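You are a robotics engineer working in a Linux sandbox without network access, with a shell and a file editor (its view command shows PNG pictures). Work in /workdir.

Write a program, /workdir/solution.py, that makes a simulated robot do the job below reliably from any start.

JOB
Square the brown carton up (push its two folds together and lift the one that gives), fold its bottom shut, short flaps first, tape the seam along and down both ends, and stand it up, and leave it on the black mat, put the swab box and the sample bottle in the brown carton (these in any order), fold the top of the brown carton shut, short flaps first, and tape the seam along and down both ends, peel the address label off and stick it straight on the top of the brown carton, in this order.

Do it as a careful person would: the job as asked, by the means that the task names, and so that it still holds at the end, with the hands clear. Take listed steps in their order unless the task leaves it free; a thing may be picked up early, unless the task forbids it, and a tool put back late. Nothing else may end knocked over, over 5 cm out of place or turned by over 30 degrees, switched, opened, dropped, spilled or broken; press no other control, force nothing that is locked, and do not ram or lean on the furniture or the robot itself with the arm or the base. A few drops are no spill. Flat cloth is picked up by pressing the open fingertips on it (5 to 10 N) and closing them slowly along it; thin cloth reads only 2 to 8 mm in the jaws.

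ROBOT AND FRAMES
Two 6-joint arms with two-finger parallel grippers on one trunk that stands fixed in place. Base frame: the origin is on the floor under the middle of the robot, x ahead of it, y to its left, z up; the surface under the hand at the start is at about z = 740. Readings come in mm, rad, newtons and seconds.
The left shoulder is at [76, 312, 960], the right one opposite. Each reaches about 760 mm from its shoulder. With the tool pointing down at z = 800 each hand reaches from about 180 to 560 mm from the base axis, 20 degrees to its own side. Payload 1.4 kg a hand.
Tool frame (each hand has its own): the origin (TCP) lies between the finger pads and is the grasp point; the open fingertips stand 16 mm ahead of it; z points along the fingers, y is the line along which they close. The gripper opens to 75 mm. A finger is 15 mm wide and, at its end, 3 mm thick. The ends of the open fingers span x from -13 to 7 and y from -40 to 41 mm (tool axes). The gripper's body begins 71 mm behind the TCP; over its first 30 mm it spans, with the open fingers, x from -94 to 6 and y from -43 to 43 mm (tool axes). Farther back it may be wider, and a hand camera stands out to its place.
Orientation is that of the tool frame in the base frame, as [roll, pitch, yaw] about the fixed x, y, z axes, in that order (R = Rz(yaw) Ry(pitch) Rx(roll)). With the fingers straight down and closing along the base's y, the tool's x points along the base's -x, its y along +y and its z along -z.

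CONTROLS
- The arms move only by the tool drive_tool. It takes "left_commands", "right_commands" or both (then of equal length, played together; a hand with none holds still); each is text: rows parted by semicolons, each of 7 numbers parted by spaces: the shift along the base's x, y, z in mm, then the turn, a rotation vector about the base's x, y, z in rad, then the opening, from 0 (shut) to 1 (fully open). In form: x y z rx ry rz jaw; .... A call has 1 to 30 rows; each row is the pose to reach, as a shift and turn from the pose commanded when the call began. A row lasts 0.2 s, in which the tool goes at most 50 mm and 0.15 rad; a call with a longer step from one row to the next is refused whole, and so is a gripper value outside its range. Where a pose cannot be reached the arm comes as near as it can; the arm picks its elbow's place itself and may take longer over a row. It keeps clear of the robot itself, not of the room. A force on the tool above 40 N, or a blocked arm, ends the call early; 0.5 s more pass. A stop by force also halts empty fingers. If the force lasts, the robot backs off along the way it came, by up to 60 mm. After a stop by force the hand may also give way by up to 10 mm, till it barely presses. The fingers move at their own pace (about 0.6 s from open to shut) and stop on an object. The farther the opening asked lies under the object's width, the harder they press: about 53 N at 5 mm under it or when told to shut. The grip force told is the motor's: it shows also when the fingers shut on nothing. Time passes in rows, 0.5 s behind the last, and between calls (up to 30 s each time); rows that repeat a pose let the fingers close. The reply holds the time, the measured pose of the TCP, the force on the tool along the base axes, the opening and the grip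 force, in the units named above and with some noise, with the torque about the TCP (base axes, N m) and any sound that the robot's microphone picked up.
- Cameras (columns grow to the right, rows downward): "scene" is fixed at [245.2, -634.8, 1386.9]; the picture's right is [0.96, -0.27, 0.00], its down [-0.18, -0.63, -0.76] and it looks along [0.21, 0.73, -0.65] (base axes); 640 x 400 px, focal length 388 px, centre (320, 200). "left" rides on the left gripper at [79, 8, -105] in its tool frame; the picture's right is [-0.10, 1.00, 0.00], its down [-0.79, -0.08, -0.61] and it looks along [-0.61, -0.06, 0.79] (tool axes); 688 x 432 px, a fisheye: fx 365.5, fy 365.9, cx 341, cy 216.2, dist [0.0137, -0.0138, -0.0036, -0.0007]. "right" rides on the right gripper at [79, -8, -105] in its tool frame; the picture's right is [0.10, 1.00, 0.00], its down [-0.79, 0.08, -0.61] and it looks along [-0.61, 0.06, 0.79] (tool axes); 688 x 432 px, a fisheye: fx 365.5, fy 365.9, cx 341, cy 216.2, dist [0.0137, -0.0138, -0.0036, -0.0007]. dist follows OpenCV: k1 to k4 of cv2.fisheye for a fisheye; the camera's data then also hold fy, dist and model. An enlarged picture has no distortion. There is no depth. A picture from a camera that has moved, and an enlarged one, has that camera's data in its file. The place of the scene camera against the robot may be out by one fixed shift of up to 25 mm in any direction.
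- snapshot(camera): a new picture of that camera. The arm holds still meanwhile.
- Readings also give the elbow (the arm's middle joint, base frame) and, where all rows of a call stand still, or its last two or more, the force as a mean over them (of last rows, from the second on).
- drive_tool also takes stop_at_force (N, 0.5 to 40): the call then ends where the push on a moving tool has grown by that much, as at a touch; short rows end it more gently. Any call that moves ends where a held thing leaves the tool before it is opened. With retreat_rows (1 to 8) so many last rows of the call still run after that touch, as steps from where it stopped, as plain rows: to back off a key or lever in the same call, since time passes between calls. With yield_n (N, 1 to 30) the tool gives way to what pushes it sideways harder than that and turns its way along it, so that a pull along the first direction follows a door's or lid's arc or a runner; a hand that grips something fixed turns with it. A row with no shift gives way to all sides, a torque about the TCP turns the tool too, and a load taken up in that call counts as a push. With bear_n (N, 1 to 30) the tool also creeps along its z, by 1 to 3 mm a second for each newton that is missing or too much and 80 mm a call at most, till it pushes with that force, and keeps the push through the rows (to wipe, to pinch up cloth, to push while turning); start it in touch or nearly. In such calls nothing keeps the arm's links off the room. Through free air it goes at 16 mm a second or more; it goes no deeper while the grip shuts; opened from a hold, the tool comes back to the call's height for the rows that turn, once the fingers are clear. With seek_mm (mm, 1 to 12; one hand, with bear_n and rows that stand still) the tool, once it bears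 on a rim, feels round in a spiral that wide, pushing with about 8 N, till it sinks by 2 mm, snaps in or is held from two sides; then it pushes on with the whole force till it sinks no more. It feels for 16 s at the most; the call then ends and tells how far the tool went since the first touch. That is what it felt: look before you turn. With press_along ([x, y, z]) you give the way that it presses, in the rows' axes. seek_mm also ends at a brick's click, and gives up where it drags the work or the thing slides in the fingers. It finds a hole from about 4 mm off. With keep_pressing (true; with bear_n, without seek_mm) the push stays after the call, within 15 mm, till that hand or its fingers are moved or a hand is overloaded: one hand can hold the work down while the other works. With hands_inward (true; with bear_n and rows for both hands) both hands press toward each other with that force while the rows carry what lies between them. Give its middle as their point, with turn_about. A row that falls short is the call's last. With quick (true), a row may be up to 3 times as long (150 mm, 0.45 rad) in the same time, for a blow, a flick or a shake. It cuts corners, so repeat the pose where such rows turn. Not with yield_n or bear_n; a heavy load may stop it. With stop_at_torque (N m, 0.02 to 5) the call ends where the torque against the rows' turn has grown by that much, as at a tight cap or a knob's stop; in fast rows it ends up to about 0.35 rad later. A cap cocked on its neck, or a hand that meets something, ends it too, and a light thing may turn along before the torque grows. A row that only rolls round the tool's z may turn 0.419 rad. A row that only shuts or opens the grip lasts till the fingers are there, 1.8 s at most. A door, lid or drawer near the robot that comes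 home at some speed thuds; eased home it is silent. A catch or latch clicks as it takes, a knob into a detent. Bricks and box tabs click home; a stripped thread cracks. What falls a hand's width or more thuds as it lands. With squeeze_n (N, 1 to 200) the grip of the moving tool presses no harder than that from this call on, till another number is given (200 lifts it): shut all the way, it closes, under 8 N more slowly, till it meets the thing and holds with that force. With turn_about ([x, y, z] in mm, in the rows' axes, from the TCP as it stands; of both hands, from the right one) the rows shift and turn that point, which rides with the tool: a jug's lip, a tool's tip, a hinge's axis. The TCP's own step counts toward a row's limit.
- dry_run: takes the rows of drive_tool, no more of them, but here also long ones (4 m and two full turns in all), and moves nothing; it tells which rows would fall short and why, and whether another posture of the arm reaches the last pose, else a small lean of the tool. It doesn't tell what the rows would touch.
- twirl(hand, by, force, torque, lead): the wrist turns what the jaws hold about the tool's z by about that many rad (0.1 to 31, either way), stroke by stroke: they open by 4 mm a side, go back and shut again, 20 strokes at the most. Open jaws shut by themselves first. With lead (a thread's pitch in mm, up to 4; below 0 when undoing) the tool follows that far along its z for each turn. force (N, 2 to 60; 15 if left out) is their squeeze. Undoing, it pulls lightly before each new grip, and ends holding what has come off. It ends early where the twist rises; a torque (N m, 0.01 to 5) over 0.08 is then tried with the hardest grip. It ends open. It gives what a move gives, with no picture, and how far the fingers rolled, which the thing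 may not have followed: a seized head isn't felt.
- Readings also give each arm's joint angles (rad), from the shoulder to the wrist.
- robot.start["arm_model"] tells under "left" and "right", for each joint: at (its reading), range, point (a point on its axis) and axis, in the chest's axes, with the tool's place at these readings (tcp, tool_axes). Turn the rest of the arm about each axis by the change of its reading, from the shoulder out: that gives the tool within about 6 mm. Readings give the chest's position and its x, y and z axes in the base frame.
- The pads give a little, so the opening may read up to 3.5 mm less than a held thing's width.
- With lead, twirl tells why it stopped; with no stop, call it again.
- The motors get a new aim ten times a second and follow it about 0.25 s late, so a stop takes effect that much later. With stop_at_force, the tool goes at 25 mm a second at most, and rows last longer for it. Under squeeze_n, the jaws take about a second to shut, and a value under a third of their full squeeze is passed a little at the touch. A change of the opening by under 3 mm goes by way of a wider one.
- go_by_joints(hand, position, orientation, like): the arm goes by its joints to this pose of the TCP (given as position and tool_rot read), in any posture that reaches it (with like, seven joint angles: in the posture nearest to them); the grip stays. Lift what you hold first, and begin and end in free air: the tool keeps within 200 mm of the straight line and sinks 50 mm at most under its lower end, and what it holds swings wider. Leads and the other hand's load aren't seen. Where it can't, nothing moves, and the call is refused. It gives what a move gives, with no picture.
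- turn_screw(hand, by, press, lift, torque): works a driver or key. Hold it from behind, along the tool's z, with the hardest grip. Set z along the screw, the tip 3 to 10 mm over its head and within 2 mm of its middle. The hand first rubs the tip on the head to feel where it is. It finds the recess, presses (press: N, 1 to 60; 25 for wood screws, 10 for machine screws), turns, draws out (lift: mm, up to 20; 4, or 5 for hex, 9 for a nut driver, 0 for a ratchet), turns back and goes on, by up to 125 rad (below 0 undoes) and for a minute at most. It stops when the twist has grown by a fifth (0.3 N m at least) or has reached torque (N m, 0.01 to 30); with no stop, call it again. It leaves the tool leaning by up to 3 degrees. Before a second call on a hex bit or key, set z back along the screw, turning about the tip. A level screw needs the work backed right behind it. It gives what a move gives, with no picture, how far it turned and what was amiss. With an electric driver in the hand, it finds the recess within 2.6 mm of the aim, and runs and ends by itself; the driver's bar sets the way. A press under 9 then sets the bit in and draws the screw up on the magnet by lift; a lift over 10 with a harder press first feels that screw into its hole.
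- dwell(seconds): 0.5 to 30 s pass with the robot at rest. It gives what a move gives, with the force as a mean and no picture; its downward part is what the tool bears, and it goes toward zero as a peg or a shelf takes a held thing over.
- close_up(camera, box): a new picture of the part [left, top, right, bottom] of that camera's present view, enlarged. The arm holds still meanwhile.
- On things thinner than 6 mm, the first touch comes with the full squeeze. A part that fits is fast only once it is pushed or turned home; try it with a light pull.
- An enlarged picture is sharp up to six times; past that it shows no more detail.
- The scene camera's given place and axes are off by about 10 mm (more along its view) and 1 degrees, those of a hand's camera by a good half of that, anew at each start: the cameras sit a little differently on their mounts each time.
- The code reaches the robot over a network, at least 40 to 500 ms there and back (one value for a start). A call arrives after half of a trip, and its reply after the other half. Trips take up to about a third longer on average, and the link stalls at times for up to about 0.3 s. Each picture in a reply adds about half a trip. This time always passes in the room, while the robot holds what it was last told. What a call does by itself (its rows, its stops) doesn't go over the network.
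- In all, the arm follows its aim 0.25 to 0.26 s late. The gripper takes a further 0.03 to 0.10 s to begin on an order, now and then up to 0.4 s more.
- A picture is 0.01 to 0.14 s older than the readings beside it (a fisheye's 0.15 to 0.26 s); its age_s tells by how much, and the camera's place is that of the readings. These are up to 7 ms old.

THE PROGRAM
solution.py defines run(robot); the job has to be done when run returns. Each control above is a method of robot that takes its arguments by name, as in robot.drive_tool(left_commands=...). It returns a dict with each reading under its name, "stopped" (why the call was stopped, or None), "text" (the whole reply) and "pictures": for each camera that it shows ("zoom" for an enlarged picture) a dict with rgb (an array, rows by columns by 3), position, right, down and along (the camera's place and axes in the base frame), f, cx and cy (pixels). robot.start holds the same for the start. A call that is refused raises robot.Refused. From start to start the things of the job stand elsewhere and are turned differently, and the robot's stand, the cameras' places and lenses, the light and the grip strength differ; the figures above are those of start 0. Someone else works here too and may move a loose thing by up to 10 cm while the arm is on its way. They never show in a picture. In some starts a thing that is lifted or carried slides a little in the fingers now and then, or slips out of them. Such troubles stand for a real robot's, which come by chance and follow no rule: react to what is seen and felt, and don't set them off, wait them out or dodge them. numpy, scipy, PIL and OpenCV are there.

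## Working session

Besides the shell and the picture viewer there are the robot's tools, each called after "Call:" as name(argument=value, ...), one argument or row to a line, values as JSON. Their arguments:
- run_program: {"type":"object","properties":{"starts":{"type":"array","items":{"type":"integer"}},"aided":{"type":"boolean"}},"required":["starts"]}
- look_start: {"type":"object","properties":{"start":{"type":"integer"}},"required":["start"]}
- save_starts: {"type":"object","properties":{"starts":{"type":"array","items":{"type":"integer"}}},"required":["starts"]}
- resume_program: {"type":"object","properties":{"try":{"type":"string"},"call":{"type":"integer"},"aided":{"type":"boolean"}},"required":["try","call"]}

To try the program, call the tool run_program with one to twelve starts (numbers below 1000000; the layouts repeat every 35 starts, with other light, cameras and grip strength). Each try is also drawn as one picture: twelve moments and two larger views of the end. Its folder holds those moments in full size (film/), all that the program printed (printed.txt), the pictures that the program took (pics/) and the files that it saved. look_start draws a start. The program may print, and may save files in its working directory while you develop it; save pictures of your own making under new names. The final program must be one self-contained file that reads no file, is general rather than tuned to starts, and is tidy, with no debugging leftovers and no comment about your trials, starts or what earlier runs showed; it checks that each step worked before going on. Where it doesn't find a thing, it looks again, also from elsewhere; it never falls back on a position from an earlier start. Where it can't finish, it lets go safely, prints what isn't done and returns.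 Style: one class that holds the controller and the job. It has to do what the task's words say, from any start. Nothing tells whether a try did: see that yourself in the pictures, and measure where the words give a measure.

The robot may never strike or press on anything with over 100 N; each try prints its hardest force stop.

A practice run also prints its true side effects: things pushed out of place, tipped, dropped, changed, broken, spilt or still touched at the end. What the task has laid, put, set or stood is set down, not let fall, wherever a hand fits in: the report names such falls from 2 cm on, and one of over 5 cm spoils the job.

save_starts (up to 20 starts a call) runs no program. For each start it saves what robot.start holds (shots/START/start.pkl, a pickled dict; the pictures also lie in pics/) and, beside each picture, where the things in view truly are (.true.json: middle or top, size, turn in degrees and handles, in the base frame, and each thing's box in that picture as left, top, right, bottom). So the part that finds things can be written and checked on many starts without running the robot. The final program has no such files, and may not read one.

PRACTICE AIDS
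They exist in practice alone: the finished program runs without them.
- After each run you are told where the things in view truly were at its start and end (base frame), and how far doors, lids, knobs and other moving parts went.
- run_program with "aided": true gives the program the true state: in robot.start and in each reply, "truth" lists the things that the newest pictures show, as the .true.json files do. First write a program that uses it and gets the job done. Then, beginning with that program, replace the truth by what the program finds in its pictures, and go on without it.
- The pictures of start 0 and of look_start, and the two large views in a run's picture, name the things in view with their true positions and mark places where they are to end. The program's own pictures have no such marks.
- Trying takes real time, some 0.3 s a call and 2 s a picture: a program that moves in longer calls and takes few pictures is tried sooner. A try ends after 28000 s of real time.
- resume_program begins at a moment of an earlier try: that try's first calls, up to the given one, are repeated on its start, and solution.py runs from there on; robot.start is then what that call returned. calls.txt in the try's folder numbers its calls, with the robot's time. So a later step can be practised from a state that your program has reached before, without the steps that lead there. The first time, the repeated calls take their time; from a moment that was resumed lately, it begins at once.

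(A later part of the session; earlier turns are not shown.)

```bash
cd /workdir && cat src/c_core.py
```

```text
class Packer:
    """The controller of both arms, and the job."""

    def __init__(self, robot):
        self.robot = robot
        self.rng = np.random.default_rng(0)
        self.arms = {hand: SimpleNamespace(side=side, fix=NO_FIX, jaw=1.0, weight=0.0, balance=ZERO,
                                           cargo=np.zeros((0, 4)), colours=[], visited=[], apexes=None)
                     for hand, side in SIDES.items()}
        self.places = {}  # where each thing was last seen
        self.solids = {}  # what the arms keep clear of
        self.sightings = []  # edges of known outlines in pictures, for the calibration
        self.read(robot.start)
        for hand, arm in self.arms.items():
            self.rest(hand)
            picture = robot.start["pictures"][hand]
            p, R = arm.sent
            axes = Rotation.from_matrix(np.c_[picture["right"], picture["down"], picture["along"]]).as_matrix()
            arm.mount = (picture["position"] - p) @ R, R.T @ axes
            lens = [[picture["f"], 0, picture["cx"]], [0, picture["fy"], picture["cy"]], [0, 0, 1]]
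            pinhole = [[FOCAL, 0, MIDDLE[0]], [0, FOCAL, MIDDLE[1]], [0, 0, 1]]
            arm.lens = cv2.fisheye.initUndistortRectifyMap(
                np.array(lens), np.array(picture["dist"], float), np.eye(3), np.array(pinhole), (WIDTH, HEIGHT),
                cv2.CV_32FC1)

    # ------------------------------------------------------------------------- moving

    def call(self, control, **arguments):
        reply = getattr(self.robot, control)(**arguments)
        if "left_tool_rot" in reply:
            self.read(reply)
        return reply

    def read(self, reply):
        self.reply = {key: value for key, value in reply.items() if key != "pictures"}
        for hand, arm in self.arms.items():
            R = Rotation.from_euler("xyz", reply[hand + "_tool_rot"]).as_matrix()
            arm.q = inverse(arm.side, NO_FIX, np.array(reply[hand + "_position"]), R)[0]
            arm.width = reply[hand + "_width"]

    def rest(self, hand):
        """Takes the arm's measured pose as the commanded one."""
        arm = self.arms[hand]
        pose = forward(arm.side, NO_FIX, arm.q)
        arm.sent, arm.ordered, arm.goal, arm.force, arm.bias = (pose.p, pose.R), arm.q, arm.q, ZERO, np.zeros(6)

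    def pose(self, hand, q=None):
        arm = self.arms[hand]
        return forward(arm.side, arm.fix, arm.q if q is None else q)

    def where(self, hand, point=TIP):
        pose = self.pose(hand)
        return pose.p + pose.R @ point

    def joints(self, hand, target):
        arm = self.arms[hand]
        return inverse(arm.side, arm.fix, target.p - target.R @ target.point, target.R)

    def order(self, hand, q, force=ZERO, point=TIP):
        """What the soft joints must be told so as to stand at q, bear their load and press with that force."""
        arm, pose = self.arms[hand], self.pose(hand, q)
        torque = 0
        for push, spot in ((force, point), (arm.weight * Z, arm.balance)):
            lever = (pose.p + pose.R @ spot)[..., None, :] - pose.origins
            torque = torque + (np.cross(pose.axes, lever) * push[..., None, :]).sum(-1)
        return np.clip(q + torque / STIFFNESS + arm.bias, LOWEST + 0.7, HIGHEST - 0.7)

    def drive(self, orders, jaws, hold=0, **options):
        """Plays lists of joint orders and openings, with rows between where a step would be too long."""
        marks = {hand: np.c_[np.vstack([self.arms[hand].ordered, q]), np.r_[self.arms[hand].jaw, jaws[hand]]]
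                 for hand, q in orders.items()}
        counts = 1
        for hand, mark in marks.items():
            pose = forward(SIDES[hand], NO_FIX, np.linspace(mark[:-1, :6], mark[1:, :6], 9))
            turns = norm(spin_of((pose.R[1:] @ back(pose.R[:-1])).reshape(-1, 3, 3))).reshape(8, -1)
            steps = np.maximum(norm(np.diff(pose.p, axis=0)) / 44, turns / 7.8).max(0) * 8
            counts = np.maximum(counts, np.ceil(steps).astype(int))
        times = np.concatenate([k + np.arange(1, n + 1) / n for k, n in enumerate(counts)] + [[len(counts)] * hold])
        heard = ""
        while len(times):
            rows = {hand: vec(*(np.interp(times[:30], np.arange(len(mark)), column) for column in mark.T))
                    for hand, mark in marks.items()}
            poses = {hand: forward(SIDES[hand], NO_FIX, row[:, :6]) for hand, row in rows.items()}
            turns = {hand: np.radians(spin_of(pose.R @ self.arms[hand].sent[1].T)) for hand, pose in poses.items()}
            count = min(np.argmax(np.r_[norm(turn) > 2.4, True]) for turn in turns.values())
            for hand, pose in poses.items():
                arm = self.arms[hand]
                table = np.c_[pose.p - arm.sent[0], turns[hand], rows[hand][:, 6]][:count]
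                options[hand + "_commands"] = ";".join(" ".join("%.5f" % x for x in row) for row in table)
                arm.sent = pose.p[count - 1], pose.R[count - 1]
                arm.ordered, arm.jaw = rows[hand][count - 1, :6], rows[hand][count - 1, 6]
            reply = self.call("drive_tool", **options)
            if reply["stopped"] or "out of reach" in reply["text"]:
                for hand in marks:
                    self.rest(hand)
                raise RuntimeError("a move was cut short: %s" % (reply["stopped"] or "out of reach"))
            heard += "".join(line for line in reply["text"].splitlines() if line.startswith("heard"))
            times = times[count:]
        return heard

    def move(self, speed=30, hold=0, **ways):
        """Moves the hands in straight lines through their aims, at so many mm a row."""
        ways = {hand: way if isinstance(way, list) else [way] for hand, way in ways.items()}
        orders, jaws = {hand: [] for hand in ways}, {hand: [self.arms[hand].jaw] for hand in ways}
        state = {hand: (self.arms[hand].goal, self.arms[hand].force) for hand in ways}
        for leg in range(max(map(len, ways.values()))):
            spans, count = {}, 1
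            for hand, way in ways.items():
                target, pose = way[min(leg, len(way) - 1)], self.pose(hand, state[hand][0])
                shift, turn = target.p - pose.p - pose.R @ target.point, spin_of(target.R @ pose.R.T)
                spans[hand] = target, shift, turn
                count = max(count, norm(shift) / speed, norm(turn) / 6, norm(target.force - state[hand][1]) / 6)
            to_go = np.linspace(1, 0, int(np.ceil(count)) + 1)[1:, None]
            for hand, (target, shift, turn) in spans.items():
                q, slack = self.joints(hand, aim(target.p - to_go * shift, spin(-to_go * turn) @ target.R,
                                                 point=target.point))
                if slack.min() < -1:
                    raise RuntimeError("the %s hand cannot reach %s" % (hand, target.p.round()))
                force = target.force + to_go * (state[hand][1] - target.force)
                orders[hand] += list(self.order(hand, q, force, target.point))
                jaw = jaws[hand][-1] if target.jaw is None else target.jaw
                jaws[hand] += list(jaw + to_go[:, 0] * (jaws[hand][-1] - jaw))
                state[hand] = q[-1], target.force
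        for hand in ways:
            self.arms[hand].goal, self.arms[hand].force = state[hand]
        return self.drive(orders, {hand: jaw[1:] for hand, jaw in jaws.items()}, hold)

    def lag(self, hand, point=TIP):
        """From where the point of the tool is to where it should be."""
        goal = self.pose(hand, self.arms[hand].goal)
        return goal.p + goal.R @ point - self.where(hand, point)

    def trim(self, hand, point=TIP, touching=None, gain=0.8):
        """Makes the next orders allow for the lag, except along the direction of a touch."""
        arm = self.arms[hand]
        if touching is None:
            arm.bias = arm.bias + gain * (arm.goal - arm.q)
        else:
            lag, goal = self.lag(hand, point), self.pose(hand, arm.goal)
            lag = lag - touching * (lag @ touching)
            arm.bias = arm.bias + gain * (inverse(arm.side, arm.fix, goal.p + lag, goal.R)[0] - arm.goal)

    def reach(self, speed=20, within=1.5, **targets):
        """Moves through free air and corrects until the hands are there."""
        for _ in range(4):
            self.move(speed, 1, **targets)
            if all(norm(self.lag(hand, target.point)) < within for hand, target in targets.items()):
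                return
            for hand in targets:
                self.trim(hand)

    def grip(self, hand, jaw, squeeze=200):
        """Only opens or shuts the fingers; gives the opening in mm."""
        self.drive({hand: [self.arms[hand].ordered]}, {hand: [jaw]}, 5 if jaw == 0 else 2, squeeze_n=squeeze)
        return self.arms[hand].width

    # ------------------------------------------------------------------------- planning

    def balls(self, hand, q=None, jaw=None):
        arm = self.arms[hand]
        return arm_balls(self.pose(hand, q), np.vstack([arm.cargo, hand_balls(arm.jaw if jaw is None else jaw)]))

    def obstacles(self, ignore=()):
        return [box for name, boxes in self.solids.items() if name not in ignore for box in boxes]

    def room(self, hand, q, jaw=None, ignore=()):
        """The gap between the arm in these postures and the table, the things and the other arm."""
        centres, radii = self.balls(hand, q, jaw)
        gap = np.minimum(box_gap(centres, radii, self.obstacles(ignore)),
                         box_gap(centres[..., :-2, :], radii[:-2], [PLATFORM]))
        if "table" not in ignore:
            gap = np.minimum(gap, (centres[..., 2] - radii).min(-1) - MAT_TOP)
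        if "arm" not in ignore:
            others, sizes = self.balls("left" if hand == "right" else "right")
            apart = (cdist(centres.reshape(-1, 3), others) - sizes).min(1).reshape(centres.shape[:-1]) - radii
            gap = np.minimum(gap, apart.min(-1) - 12)
        return gap

    def route(self, hand, goal, jaw, hints):
        """Postures that lead clear of everything to the goal, by a lazy search of a random road map."""
        arm = self.arms[hand]
        ends = np.array([arm.goal, goal])
        pose = self.pose(hand, ends)
        clear = [inverse(arm.side, arm.fix, pose.p + way * far, pose.R)
                 for way in (Z, -pose.R[..., 2], unit(Z - pose.R[..., 2])) for far in (30, 70, 120, 180)]
        between = np.linspace(*ends, 110) + self.rng.normal(size=(110, 6)) * (25, 0, 0, 0, 20, 15)
        between[:, 1:4] = self.rng.uniform((-50, 35, -25), (45, 125, 84), (110, 3))
        near = np.linspace(*ends, 70) + self.rng.normal(size=(70, 6)) * 13 - (0, 10, 5, 0, 0, 0)
        nodes = np.vstack([q[slack > 3] for q, slack in clear] + [between, near, *hints])
        nodes = nodes.clip(LOWEST + (4, 4, 4, 4, 12, 4), HIGHEST - (4, 4, 4, 4, 12, 4))
        nodes = np.vstack([ends, nodes[self.room(hand, nodes, jaw) > 12]])
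        start_gaps = self.room(hand, ends, jaw)
        cost = cdist(nodes * SWEEP, nodes * SWEEP) + 60
        checked = set()
        for _ in range(500):
            distance, before = dijkstra(cost, indices=1, return_predecessors=True)
            if distance[0] > 1e5:
                break
            path = [0]
            while path[-1] != 1:
                path.append(before[path[-1]])
            for i, j in zip(path, path[1:]):
                if (i, j) not in checked:
                    q = np.linspace(nodes[i], nodes[j], int(cost[i, j] / 22))
                    needed = np.minimum(22, (start_gaps - 2 + 0.15 * cdist(q * SWEEP, ends * SWEEP)).min(1))
                    if (self.room(hand, q, jaw) < needed).any():
                        cost[i, j] = cost[j, i] = np.inf
                        break
                    checked.add((i, j))
            else:
                return nodes[path[1:]]
        return None

    def travel(self, hand, goal, jaw=None, hints=(), hold=0):
        """Takes one arm round all obstacles to a posture or an aim."""
        arm = self.arms[hand]
        if isinstance(goal, SimpleNamespace):
            jaw, (goal, slack) = goal.jaw, self.joints(hand, goal)
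            if slack < 0:
                raise RuntimeError("the %s hand cannot reach its next pose" % hand)
        jaw = arm.jaw if jaw is None else jaw
        for _ in range(3):
            path = self.route(hand, goal, max(jaw, arm.width / 75), hints)
            if path is not None:
                break
        else:
            raise RuntimeError("the %s hand finds no free way" % hand)
        marks = np.vstack([arm.goal, path])
        path = np.vstack([np.linspace(a, b, 2 + int(np.abs(b - a).max() / 25))[1:] for a, b in zip(marks, path)])
        arm.goal, arm.force, arm.bias = goal, ZERO, np.zeros(6)
        self.drive({hand: self.order(hand, path)}, {hand: [jaw] * len(path)}, hold)

    def park(self, hand):
        """Draws the arm back to its own side, above the robot's platform."""
        self.travel(hand, vec(10 * SIDES[hand], -22, 118, 74, 0, 0))

    def bring(self, **targets):
        """Takes both hands to their aims, one after the other."""
        for hand, other in (("left", "right"), ("right", "left")):
            if self.room(hand, self.joints(hand, targets[hand])[0], ignore=[*self.solids, "table"]) > 15:
                self.travel(hand, targets[hand])
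                self.travel(other, targets[other])
                return
        self.park("right")
        self.travel("left", targets["left"])
        self.travel("right", targets["right"])

    def leeway(self, hand, targets, ignore=()):
        """For each variant of some aims: the least of the room round the arm and thrice its joints' slack."""
        worst = np.inf
        for target in targets:
            q, slack = self.joints(hand, target)
            worst = np.minimum(worst, np.minimum(3 * slack, self.room(hand, q, target.jaw, ("arm", *ignore))))
        return worst

    # ------------------------------------------------------------------------- seeing

    def eye(self, hand, q, fix=None):
        """The pose of a hand's camera."""
        arm = self.arms[hand]
        fix = arm.fix if fix is None else fix
        pose, (p, R) = forward(arm.side, fix, q), nudged(arm.mount, fix[12:])
        return pose.p + pose.R @ p, pose.R @ R

    def develop(self, hand, picture):
        """Redraws a picture without distortion, in colours taken against the table's, with the arms masked."""
        arm = self.arms[hand]
        rgb = cv2.remap(np.asarray(picture["rgb"], np.float32), *arm.lens, cv2.INTER_LINEAR, borderValue=(-999,) * 3)
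        outside = rgb[..., 0] < 0
        rgb = np.maximum(rgb, 0)
        tone = np.log(cv2.GaussianBlur(rgb, (0, 0), 0.9) + 2)
        tones = np.stack([tone[..., 0] - tone[..., 1], tone[..., 1] - tone[..., 2], tone.mean(2)])
        own = np.zeros((HEIGHT, WIDTH), np.uint8)
        parts = [[(x, side * (arm.width / 2 + out), z) for z, ends, thick in sections for x in ends for out in (0, thick)]
                 for side in (1, -1)
                 for sections in (((17, (-6, 8), 3), (-10, (-25, 8), 7)), ((-10, (-25, 8), 7), (-58, (-60, 4), 27)))]
        for part in parts + [grid((-94, 10), (-52, 52), (-54, -62))]:
            pixels = project(nudged(arm.mount, arm.fix[12:]), np.array(part, float))
            cv2.fillConvexPoly(own, cv2.convexHull(pixels.astype(np.int32)), 1)
        grey = np.median(tones[:, (own > 0) & ~outside][:, ::7], 1)
        few = tones[:, ~outside][:, ::23]
        pale = (np.abs(few[0] + few[1] - grey[0] - grey[1] - 0.08) < 0.13) & (few[2] > np.percentile(few[2], 72))
        if pale.mean() > 0.03:
            arm.colours.append(np.median(few[:, pale], 1))
        red, yellow, light = tones - np.median(arm.colours or [grey + (0.02, 0.08, 1.2)], 0).astype("f4")[:, None, None]
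        hidden = cv2.dilate(own | outside, np.ones((9, 9) if arm.apexes is not None else (27, 27), np.uint8))
        eye = self.eye(hand, arm.q)
        centres, radii = self.balls("left" if hand == "right" else "right")
        for pixel, centre, radius in zip(project(eye, centres), (centres - eye[0]) @ eye[1], radii):
            if centre[2] > 0.35 * norm(centre):
                size = FOCAL * (radius + 10) * norm(centre) / centre[2] ** 2
                cv2.circle(hidden, (int(pixel[0]), int(pixel[1])), int(size), 1, -1)
        return SimpleNamespace(hand=hand, q=arm.q, eye=eye, rgb=rgb, red=red, yellow=yellow, light=light,
                               hidden=hidden > 0, maps={}, sums={})

    def register(self, view, names, reaches=(10, 5, 3), spread=(4, 1)):
        """Fits a picture's camera pose to the edges of the mat or the flat carton, and notes them."""
        change, spread = np.zeros(6), np.repeat(spread, 3)
        for reach in reaches:
            parts = []
            for name in names:
                points, normals, kind, noise = RIMS[name]
                place = self.places[name]
                found, planes = find_edges(view, nudged(view.eye, change), at(place, points),
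                                           normals @ rz(place[2]).T, kind, reach)
                count = found.sum()
                parts.append((points[found], at(place, points[found]), planes[found], np.full(count, noise),
                              np.full(count, name == "flat")))
            points, spots, planes, noise, on_flat = (np.concatenate(column) for column in zip(*parts))
            if len(points) < 20:
                return False
            for _ in range(4):
                miss, slope = slopes(lambda x: misfit(nudged(view.eye, x), spots, planes) / noise, change)
                weighted = slope.T / (1 + (miss / (0.22 * reach)) ** 2)
                change = change - np.linalg.solve(weighted @ slope + np.diag(spread ** -2.0),
                                                  weighted @ miss + change / spread ** 2)
        good = np.flatnonzero(np.abs(miss) < 0.9)
        if len(good) < max(20, 0.6 * len(miss)):
            return False
        view.eye = nudged(view.eye, change)
        keep = self.rng.permutation(good)[:48]
        play = slope[keep] * PLAY
        whiten = np.linalg.inv(np.linalg.cholesky(np.eye(len(keep)) + play @ play.T)) / noise[keep]
        self.sightings.append(SimpleNamespace(hand=view.hand, q=view.q, points=points[keep], planes=planes[keep],
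                                              on_flat=on_flat[keep], whiten=whiten))
        return True

    def calibrate(self, flat_place):
        """Fits both arms' fixes and the mat's place to all sightings; gives the place of the sighted flat carton."""
        hands = list(self.arms)
        groups = [[s for s in self.sightings if s.hand == hand] for hand in hands]
        sizes = [len(s.points) for group in groups for s in group]

        def misses(x):
            parts, tips = [], []
            for hand, group, fix in zip(hands, groups, x[:36].reshape(2, 18)):
                if group:
                    eyes = zip(*self.eye(hand, np.array([s.q for s in group]), fix))
                    on_mat, on_flat = (rz(x[k + 2]).T for k in (36, 39))
                    for s, (p, R) in zip(group, eyes):
                        spots = np.where(s.on_flat[:, None], s.points @ on_flat + (x[39], x[40], 0),
                                         s.points @ on_mat + (x[36], x[37], 0))
                        parts.append(s.whiten @ (FOCAL * (unit((spots - p) @ R) * s.planes).sum(1)))
                arm = self.arms[hand]
                if arm.apexes is not None:
                    tips.append((project(nudged(arm.mount, fix[12:]), APEXES) - arm.apexes).ravel())
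            return np.concatenate(parts + tips + [x[:36] / np.tile(FIX_SPREAD, 2), [x[38] / 2]])

        x = np.r_[self.arms["left"].fix, self.arms["right"].fix, self.places["mat"], flat_place]
        for _ in range(4):
            miss, slope = slopes(misses, x)
            errors = np.array([(part ** 2).sum() for part in np.split(miss, np.cumsum(sizes))[:-1]])
            weights = np.ones(len(miss))
            weights[:sum(sizes)] = np.repeat(1 / (1 + errors / max(30, 3 * np.median(errors))), sizes)
            weighted = slope.T * weights
            step = np.linalg.solve(weighted @ slope + 1e-6 * np.eye(len(x)), weighted @ miss)
            x = x - step
            if np.abs(step).max() < 0.3:
                break
        self.arms["left"].fix, self.arms["right"].fix, self.places["mat"] = x[:18], x[18:36], x[36:39]
        return x[39:]

    def snap(self, hand):
        return self.develop(hand, self.call("snapshot", camera=hand)["pictures"][hand])

    def vantage(self, hand, target, distance, steep, novelty, ignore):
        """A posture from which the camera has a free sight of the target, not far off and not used before."""
        arm, count = self.arms[hand], 4000
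        facing = rz(self.rng.uniform(-180, 180, count)) @ ry(self.rng.uniform(*steep, count) - 90) @ DOWN
        eyes = target - facing[..., 2] * self.rng.uniform(*distance, (count, 1))
        R = facing @ rz(self.rng.uniform(-180, 180, count)) @ ry(22)
        q, slack = inverse(arm.side, arm.fix, eyes - R @ arm.mount[0], R)
        usable = (slack > 6) & (np.abs(q[:, 4]) < 65)
        q, eyes = q[usable], eyes[usable]
        cost = norm((q - arm.q) * SWEEP)
        if arm.visited:
            cost -= novelty * cdist(q, arm.visited).min(1).clip(0, 60)
        others, sizes = self.balls("left" if hand == "right" else "right")
        for batch in np.array_split(np.argsort(cost), 1 + len(cost) // 50):
            sight = np.linspace(eyes[batch], np.broadcast_to(target, (len(batch), 3)), 12, axis=1)[:, :-1]
            past_arm = (cdist(sight.reshape(-1, 3), others) - sizes).min(1).reshape(-1, 11) - np.linspace(20, 90, 11)
            free = (self.room(hand, q[batch], 1) > 30) & (past_arm.min(1) > 0)
            free &= box_gap(sight, 15, self.obstacles(ignore)) > 0
            if free.any():
                arm.visited.append(q[batch[free.argmax()]])
                return arm.visited[-1]
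        return None

    def peer(self, hand, target, distance=(290, 400), steep=(50, 88), novelty=6, ignore=("carton",)):
        """Goes where the target can be seen and takes a picture."""
        goal = self.vantage(hand, target, distance, steep, novelty, ignore)
        if goal is None:
            self.park("left" if hand == "right" else "right")
            goal = self.vantage(hand, target, (distance[0], distance[1] + 150), (30, 88), novelty, ignore)
        if goal is None:
            raise RuntimeError("the %s camera finds no free view" % hand)
        self.travel(hand, goal, 1, hold=1)
        return self.snap(hand)

    def look(self, hand, target, **options):
        """A picture of the target whose camera pose is fitted to the mat, which also refines the calibration."""
        view = self.peer(hand, target, **options)
        if self.register(view, ["mat"]):
            self.sighted_flat = self.calibrate(self.sighted_flat)
        return view

    def fit(self, views, name, near, spread):
        """The place near another where a shape fits the pictures best, and its score."""
        return climb(lambda places: match(views, SHAPES[name], places), np.asarray(near, float), spread, self.rng)

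    def note(self, name, place, shape=None):
        """Remembers where a thing is, also as an obstacle."""
        shape = shape or name
        self.places[name] = place
        self.solids[name] = [solid(place, corners) for corners in BULK.get(shape) or [SHAPES[shape][0][1]]]

    def find_apexes(self, hand, views):
        """Finds the open fingertips in the pictures: they are what stays dark in all."""
        arm = self.arms[hand]
        light = np.max([view.light for view in views], 0)
        apexes = []
        for column, row in project(arm.mount, APEXES).astype(int):
            patch = cv2.resize(light[row - 30:row + 50, column - 40:column + 40], None, fx=4, fy=4)
            dark = np.percentile(patch[240:], 15)
            parts = cv2.connectedComponents((patch < dark + 0.55).astype(np.uint8))[1]
            rows, columns = np.nonzero(parts == np.bincount(parts[-1], minlength=2)[1:].argmax() + 1)
            if not len(rows) or rows.min() < 8 or (rows < rows.min() + 40).sum() > 2000:
                return
            apexes.append((column - 40.4 + columns[rows < rows.min() + 6].mean() / 4, row - 30.4 + rows.min() / 4))
        arm.apexes = np.array(apexes)
```

```bash
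cd /workdir && cat src/d_job.py src/e_run.py src/z_dev.py src/hook.py; cat build logs; cat dev/mock.py; cat dev/shots.py
```

```text
    # ------------------------------------------------------------------------- the survey

    def furnish(self, margin=0):
        """Places the furniture round the mat."""
        for name, corners in FURNITURE.items():
            middle, half, axes = solid(self.places["mat"], corners)
            self.solids[name] = [(middle, half + (margin, margin, 0), axes)]

    def survey(self):
        """Calibrates both arms on the flat carton and the mat."""
        view = self.develop("right", self.robot.start["pictures"]["right"])
        for heading in (0, 25, -25, None):
            flat = self.fit([view], "flat", (420, -50, 0), (250, 250, 90))[0]
            right, seen = fill([view], SHAPES["flat"], flat)
            if right > 0.75 and seen > 0.3:
                break
            if heading is None:
                raise RuntimeError("the flat carton is not in sight")
            self.travel("right", aim((280, -200 + 4 * heading, 990), rz(heading) @ ry(-12) @ DOWN, 1), hold=1)
            view = self.snap("right")
        self.places["mat"], self.places["flat"] = flat * (1, 1, 0), flat
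        self.furnish(70)
        self.solids["things"] = [solid(flat * (1, 1, 0), block(600, 900, TABLE, 830))]
        views = []
        for hand in ("right", "left"):
            self.park("left" if hand == "right" else "right")
            for count in range(9):
                view = self.peer(hand, at(self.places["flat"], 750 * Z), (330, 450), (45, 88), 25, ["things"])
                self.place_on_flat(view)
                views.append(view)
                self.find_apexes(hand, [view for view in views if view.hand == hand])
                if self.register(view, ["flat"], (14, 7, 4), (12, 3)):
                    self.places["flat"] = self.calibrate(self.places["flat"])
                if count >= 3 and self.arms[hand].apexes is not None:
                    break
        for view in views:
            view.eye = self.eye(view.hand, view.q)
        self.places["mat"] = self.fit(views, "mat", self.places["flat"] * (1, 1, 0), (130, 130, 3))[0]
        for _ in range(2):
            self.sightings = []
            placed = [view for view in views if self.register(view, ["mat", "flat"], (12, 6, 3), (6, 1.5))]
            if len(placed) < 5:
                raise RuntimeError("the mat's edges are not clear in the pictures")
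            self.places["flat"] = self.sighted_flat = self.calibrate(self.places["flat"])
            for view in views:
                view.eye = self.eye(view.hand, view.q)
        self.furnish()
        self.views = views

    def place_on_flat(self, view):
        """Turns a picture's camera pose until the flat carton's silhouette fits."""
        local = (at(self.places["flat"], SHAPES["flat"][0][1]) - view.eye[0]) @ view.eye[1]
        toward = unit(local.mean(0))

        def score(changes):
            moved = (local - changes[:, None, 3:] * toward) @ spin(changes[:, :3])
            return cover(view, "brown", project((ZERO, np.eye(3)), moved))

        change = climb(score, np.zeros(4), (10, 10, 10, 30), self.rng)[0]
        view.eye = view.eye[0] + view.eye[1] @ toward * change[3], view.eye[1] @ spin(change[:3])

    def steps(self):
        return [("survey the table", self.survey)]


def run(robot):
    Packer(robot).work()


# ================================================================ DEV
import sys, pickle, time, traceback
np.set_printoptions(precision=1, suppress=True, linewidth=200)
_call = Packer.call
def _dcall(self, control, **a):
    self.n += 1
    try: r = _call(self, control, **a)
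    except Exception as e:
        print('   REFUSED', self.n, control, str(e)[:200]); raise
    for t in r.get('truth') or []: self.T[t['name']] = dict(t, n=self.n)
    known = ('stops so far', 'time', 'left_', 'right_', 'chest', 'left joints allow', 'right joints allow', 'taken')
    for l in r['text'].split('\n'):
        if l and not l.startswith(known) and 'times; it has' not in l and 'heard: rip' != l.strip(): print('   [%d] %s' % (self.n, l[:230]))
    return r
Packer.call = _dcall
def rel(self, p):
    """true base position -> my frame"""
    M = self.T['black mat']['top']; p = np.array(p, float)
    return at(self.places['mat'], p - (M[0], M[1], 0))
def tplace(self, name, off=(0, 0, 0), dyaw=0):
    t = self.T.get(name)
    if t is None or 'black mat' not in self.T: return np.full(3, np.nan)
    p = rel(self, np.array(t['centre']) + rz(t['yaw']) @ np.array(off, float))
    return vec(p[0], p[1], wrap(t['yaw'] + dyaw + self.places['mat'][2]))
def draw(self, views, shapes, name, scale=.5):
    ims = []
    for v in views:
        im = v.rgb[..., ::-1].clip(0, 255).astype('u1').copy(); im[v.hidden] = im[v.hidden] // 2 + np.array([40, 0, 40], 'u1')
        for shape, place in shapes:
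            for k, c, w in (SHAPES[shape] if isinstance(shape, str) else shape):
                if w > 0: cv2.polylines(im, [cv2.convexHull(project(v.eye, at(place, c)).clip(-3e3, 3e3).round().astype('i4'))], True, (0, 255, 0), 1, cv2.LINE_AA)
        ims.append(cv2.resize(im[20:520, 60:940], None, fx=scale, fy=scale, interpolation=cv2.INTER_AREA))
    while len(ims) > 4 and len(ims) % 4: ims.append(ims[0] * 0)
    cv2.imwrite(name + '.jpg', np.vstack([np.hstack(ims[i:i + 4]) for i in range(0, len(ims), 4)]))
def dsave(self, name):
    d = {k: v for k, v in self.__dict__.items() if k not in ('robot', 'views')}
    d['arms'] = {h: {k: v for k, v in vars(a).items() if k != 'lens'} for h, a in self.arms.items()}
    d['lensinfo'] = self.lensinfo
    pickle.dump(d, open(name + '.pkl', 'wb'))
def dload(robot, path):
    d = pickle.load(open(path, 'rb')); self = Packer.__new__(Packer); self.__dict__.update(d); self.robot = robot
    self.arms = {h: SimpleNamespace(**a) for h, a in d['arms'].items()}
    for h, p in d['lensinfo'].items():
        self.arms[h].lens = cv2.fisheye.initUndistortRectifyMap(np.array([[p['f'], 0, p['cx']], [0, p['fy'], p['cy']], [0, 0, 1]]), np.array(p['dist'], float), np.eye(3), np.array([[FOCAL, 0, MIDDLE[0]], [0, FOCAL, MIDDLE[1]], [0, 0, 1]]), (WIDTH, HEIGHT), cv2.CV_32FC1)
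    return self
def run(robot):
    sys.stdout = open('log.txt', 'w', buffering=1); t0 = time.process_time()
    self = Packer(robot); self.n = 0; self.T = {t['name']: t for t in robot.start.get('truth') or []}
    self.lensinfo = {h: {k: v for k, v in robot.start['pictures'][h].items() if k != 'rgb'} for h in SIDES}
    try:
        self.survey()
        V = self.views
        print('mat', self.places['mat'], self.T['black mat']['top'], 'flat err', self.places['flat'] - tplace(self, 'brown carton', (70, 0, 0), 90), len(V), len(self.sightings))
        for h, a in self.arms.items(): print(h, a.fix, (a.apexes - project(a.mount, APEXES)).ravel())
        M = self.places['mat']; S = [('mat', M), ('flat', self.places['flat'])]
        for n, tn, c, sp in (('gun', 'red tape gun', (60, -300, 0), (120, 80, 40)), ('box', 'swab box', (0, 200, 0), (220, 180, 90)), ('bottle', 'sample bottle', (0, 200, 0), (220, 180, 0))):
            p, s = self.fit(V, n, M + c, sp); print(n, p - tplace(self, tn), np.round(fill(V, SHAPES[n], p), 2).tolist()); S.append((n, p))
        draw(self, V, S, 'survey')
        for v in V: v.maps = {}; v.sums = {}; v.rgb = v.rgb.astype('u1'); v.red, v.yellow, v.light = (x.astype('f2') for x in (v.red, v.yellow, v.light))
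        pickle.dump(V, open('views.pkl', 'wb')); dsave(self, 'surveyed')
    except Exception: traceback.print_exc(file=sys.stdout)
    print('calls', self.n, 'cpu %.0f' % (time.process_time() - t0), 'time', self.reply['time'])
#!/bin/bash
# build [hook.py] : dev build with the hook file appended; "final" builds the clean program
cd /workdir
if [ "$1" = final ]; then cat src/[a-e]_*.py > solution.py; else cat src/[a-e]_*.py src/z_dev.py ${1:-src/hook.py} > solution.py; fi
python3 -c "import ast;ast.parse(open('solution.py').read())" && wc -l solution.py
#!/bin/bash
# logs of the newest run's starts
N0=$(ls -d /workdir/runs/* | sort -V | tail -1 | sed 's/.*\///; s/_.*//'); N0=${R:-$N0}
for d in $(ls -d /workdir/runs/${N0}_* | sort -V); do echo "== ${d##*/}"; cat $d/log.txt | grep -E "${G:-.}" | cut -c1-${W:-220} | tail -${N:-60}; done
"""kinematic stand-in for the robot: perfect moves, start picture for every snapshot"""
import sys,pickle; sys.path.insert(0,'/workdir')
import numpy as np
from scipy.spatial.transform import Rotation as Rot
class Mock:
    def __init__(s,n):
        s.start=pickle.load(open('/workdir/shots/%d/start.pkl'%n,'rb')); s.r=dict(s.start); s.t=0
    def drive_tool(s,**k):
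        for h in('left','right'):
            if h+'_commands' in k:
                rows=np.array([[float(x) for x in r.split()] for r in k[h+'_commands'].split(';')]); assert len(rows)<=30
                a=np.vstack([np.zeros(7),rows]); assert np.linalg.norm(np.diff(a[:,:3],axis=0),axis=1).max()<=50
                R=Rot.from_rotvec(a[:,3:6]); assert (R[1:]*R[:-1].inv()).magnitude().max()<=.15
                s.r[h+'_position']=list(np.array(s.r[h+'_position'])+rows[-1,:3])
                s.r[h+'_tool_rot']=list((R[-1]*Rot.from_euler('xyz',s.r[h+'_tool_rot'])).as_euler('xyz')); s.r[h+'_width']=75*rows[-1,6]; n=len(rows)
        s.t+=n*.2+.7; s.r['time']=s.t; s.r['text']=''; return dict(s.r)
    def snapshot(s,camera): return dict(s.r,text='')
    def dwell(s,seconds): return dict(s.r,text='')
import sys,glob; sys.path.insert(0,'/workdir/dev')
from rect import *
def truth(n):
    T={}
    for f in glob.glob('/workdir/shots/%d/pics/*.true.json'%n):
        j=json.load(open(f))
        for t in (j if isinstance(j,list) else j.get('things',[])): T[t['name']]=t
    return T
def cam(n,c='scene'): return json.load(open('/workdir/shots/%d/pics/000_%s.json'%(n,c)))
def img(n,c='scene'): return cv2.imread('/workdir/shots/%d/pics/000_%s.png'%(n,c))
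def mat(n):
    t=truth(n).get('black mat'); return None if t is None else A(*(t.get('top') or t.get('centre'))[:2],0)
```

```bash
cd /workdir; ls runs; ls dev; ls shots | tr '\n' ' '
```

```text
002_start1
004_start12
005_start3
006_start3
007_start3
008_start3
009_start3
010_start3
011_start3
012_start3
013_start3
014_start3
015_start3
016_start3
017_start3
018_start3
019_start3
020_start3
021_start3
022_start3
023_start3
024_start3
025_start3
026_start3
027_start3
028_start3
029_start3
030_start3
031_start3
032_start3
033_start3
034_start3
035_start3
036_start3
037_start3
038_start3
039_start3
040_start3
041_start3
042_start3
043_start3
044_start3
045_start3
046_start3
047_start3
048_start3
049_start3
050_start14
050_start4
050_start9
051_start26
052_start3
053_start3
054_start3
__pycache__
cal1.py
cal2.py
fitk.py
geo.py
lib.py
mock.py
mont.py
reach.py
rect.py
s1.py
s2.py
s3.py
s4.py
s5.py
s6.py
s7.py
s8.py
sheet.py
shots.py
t1.py
vis.py
0 1 10 11 12 13 14 15 16 17 18 19 2 20 21 22 23 24 25 26 27 28 29 3 30 31 32 33 34 4 5 6 7 8 9 
```

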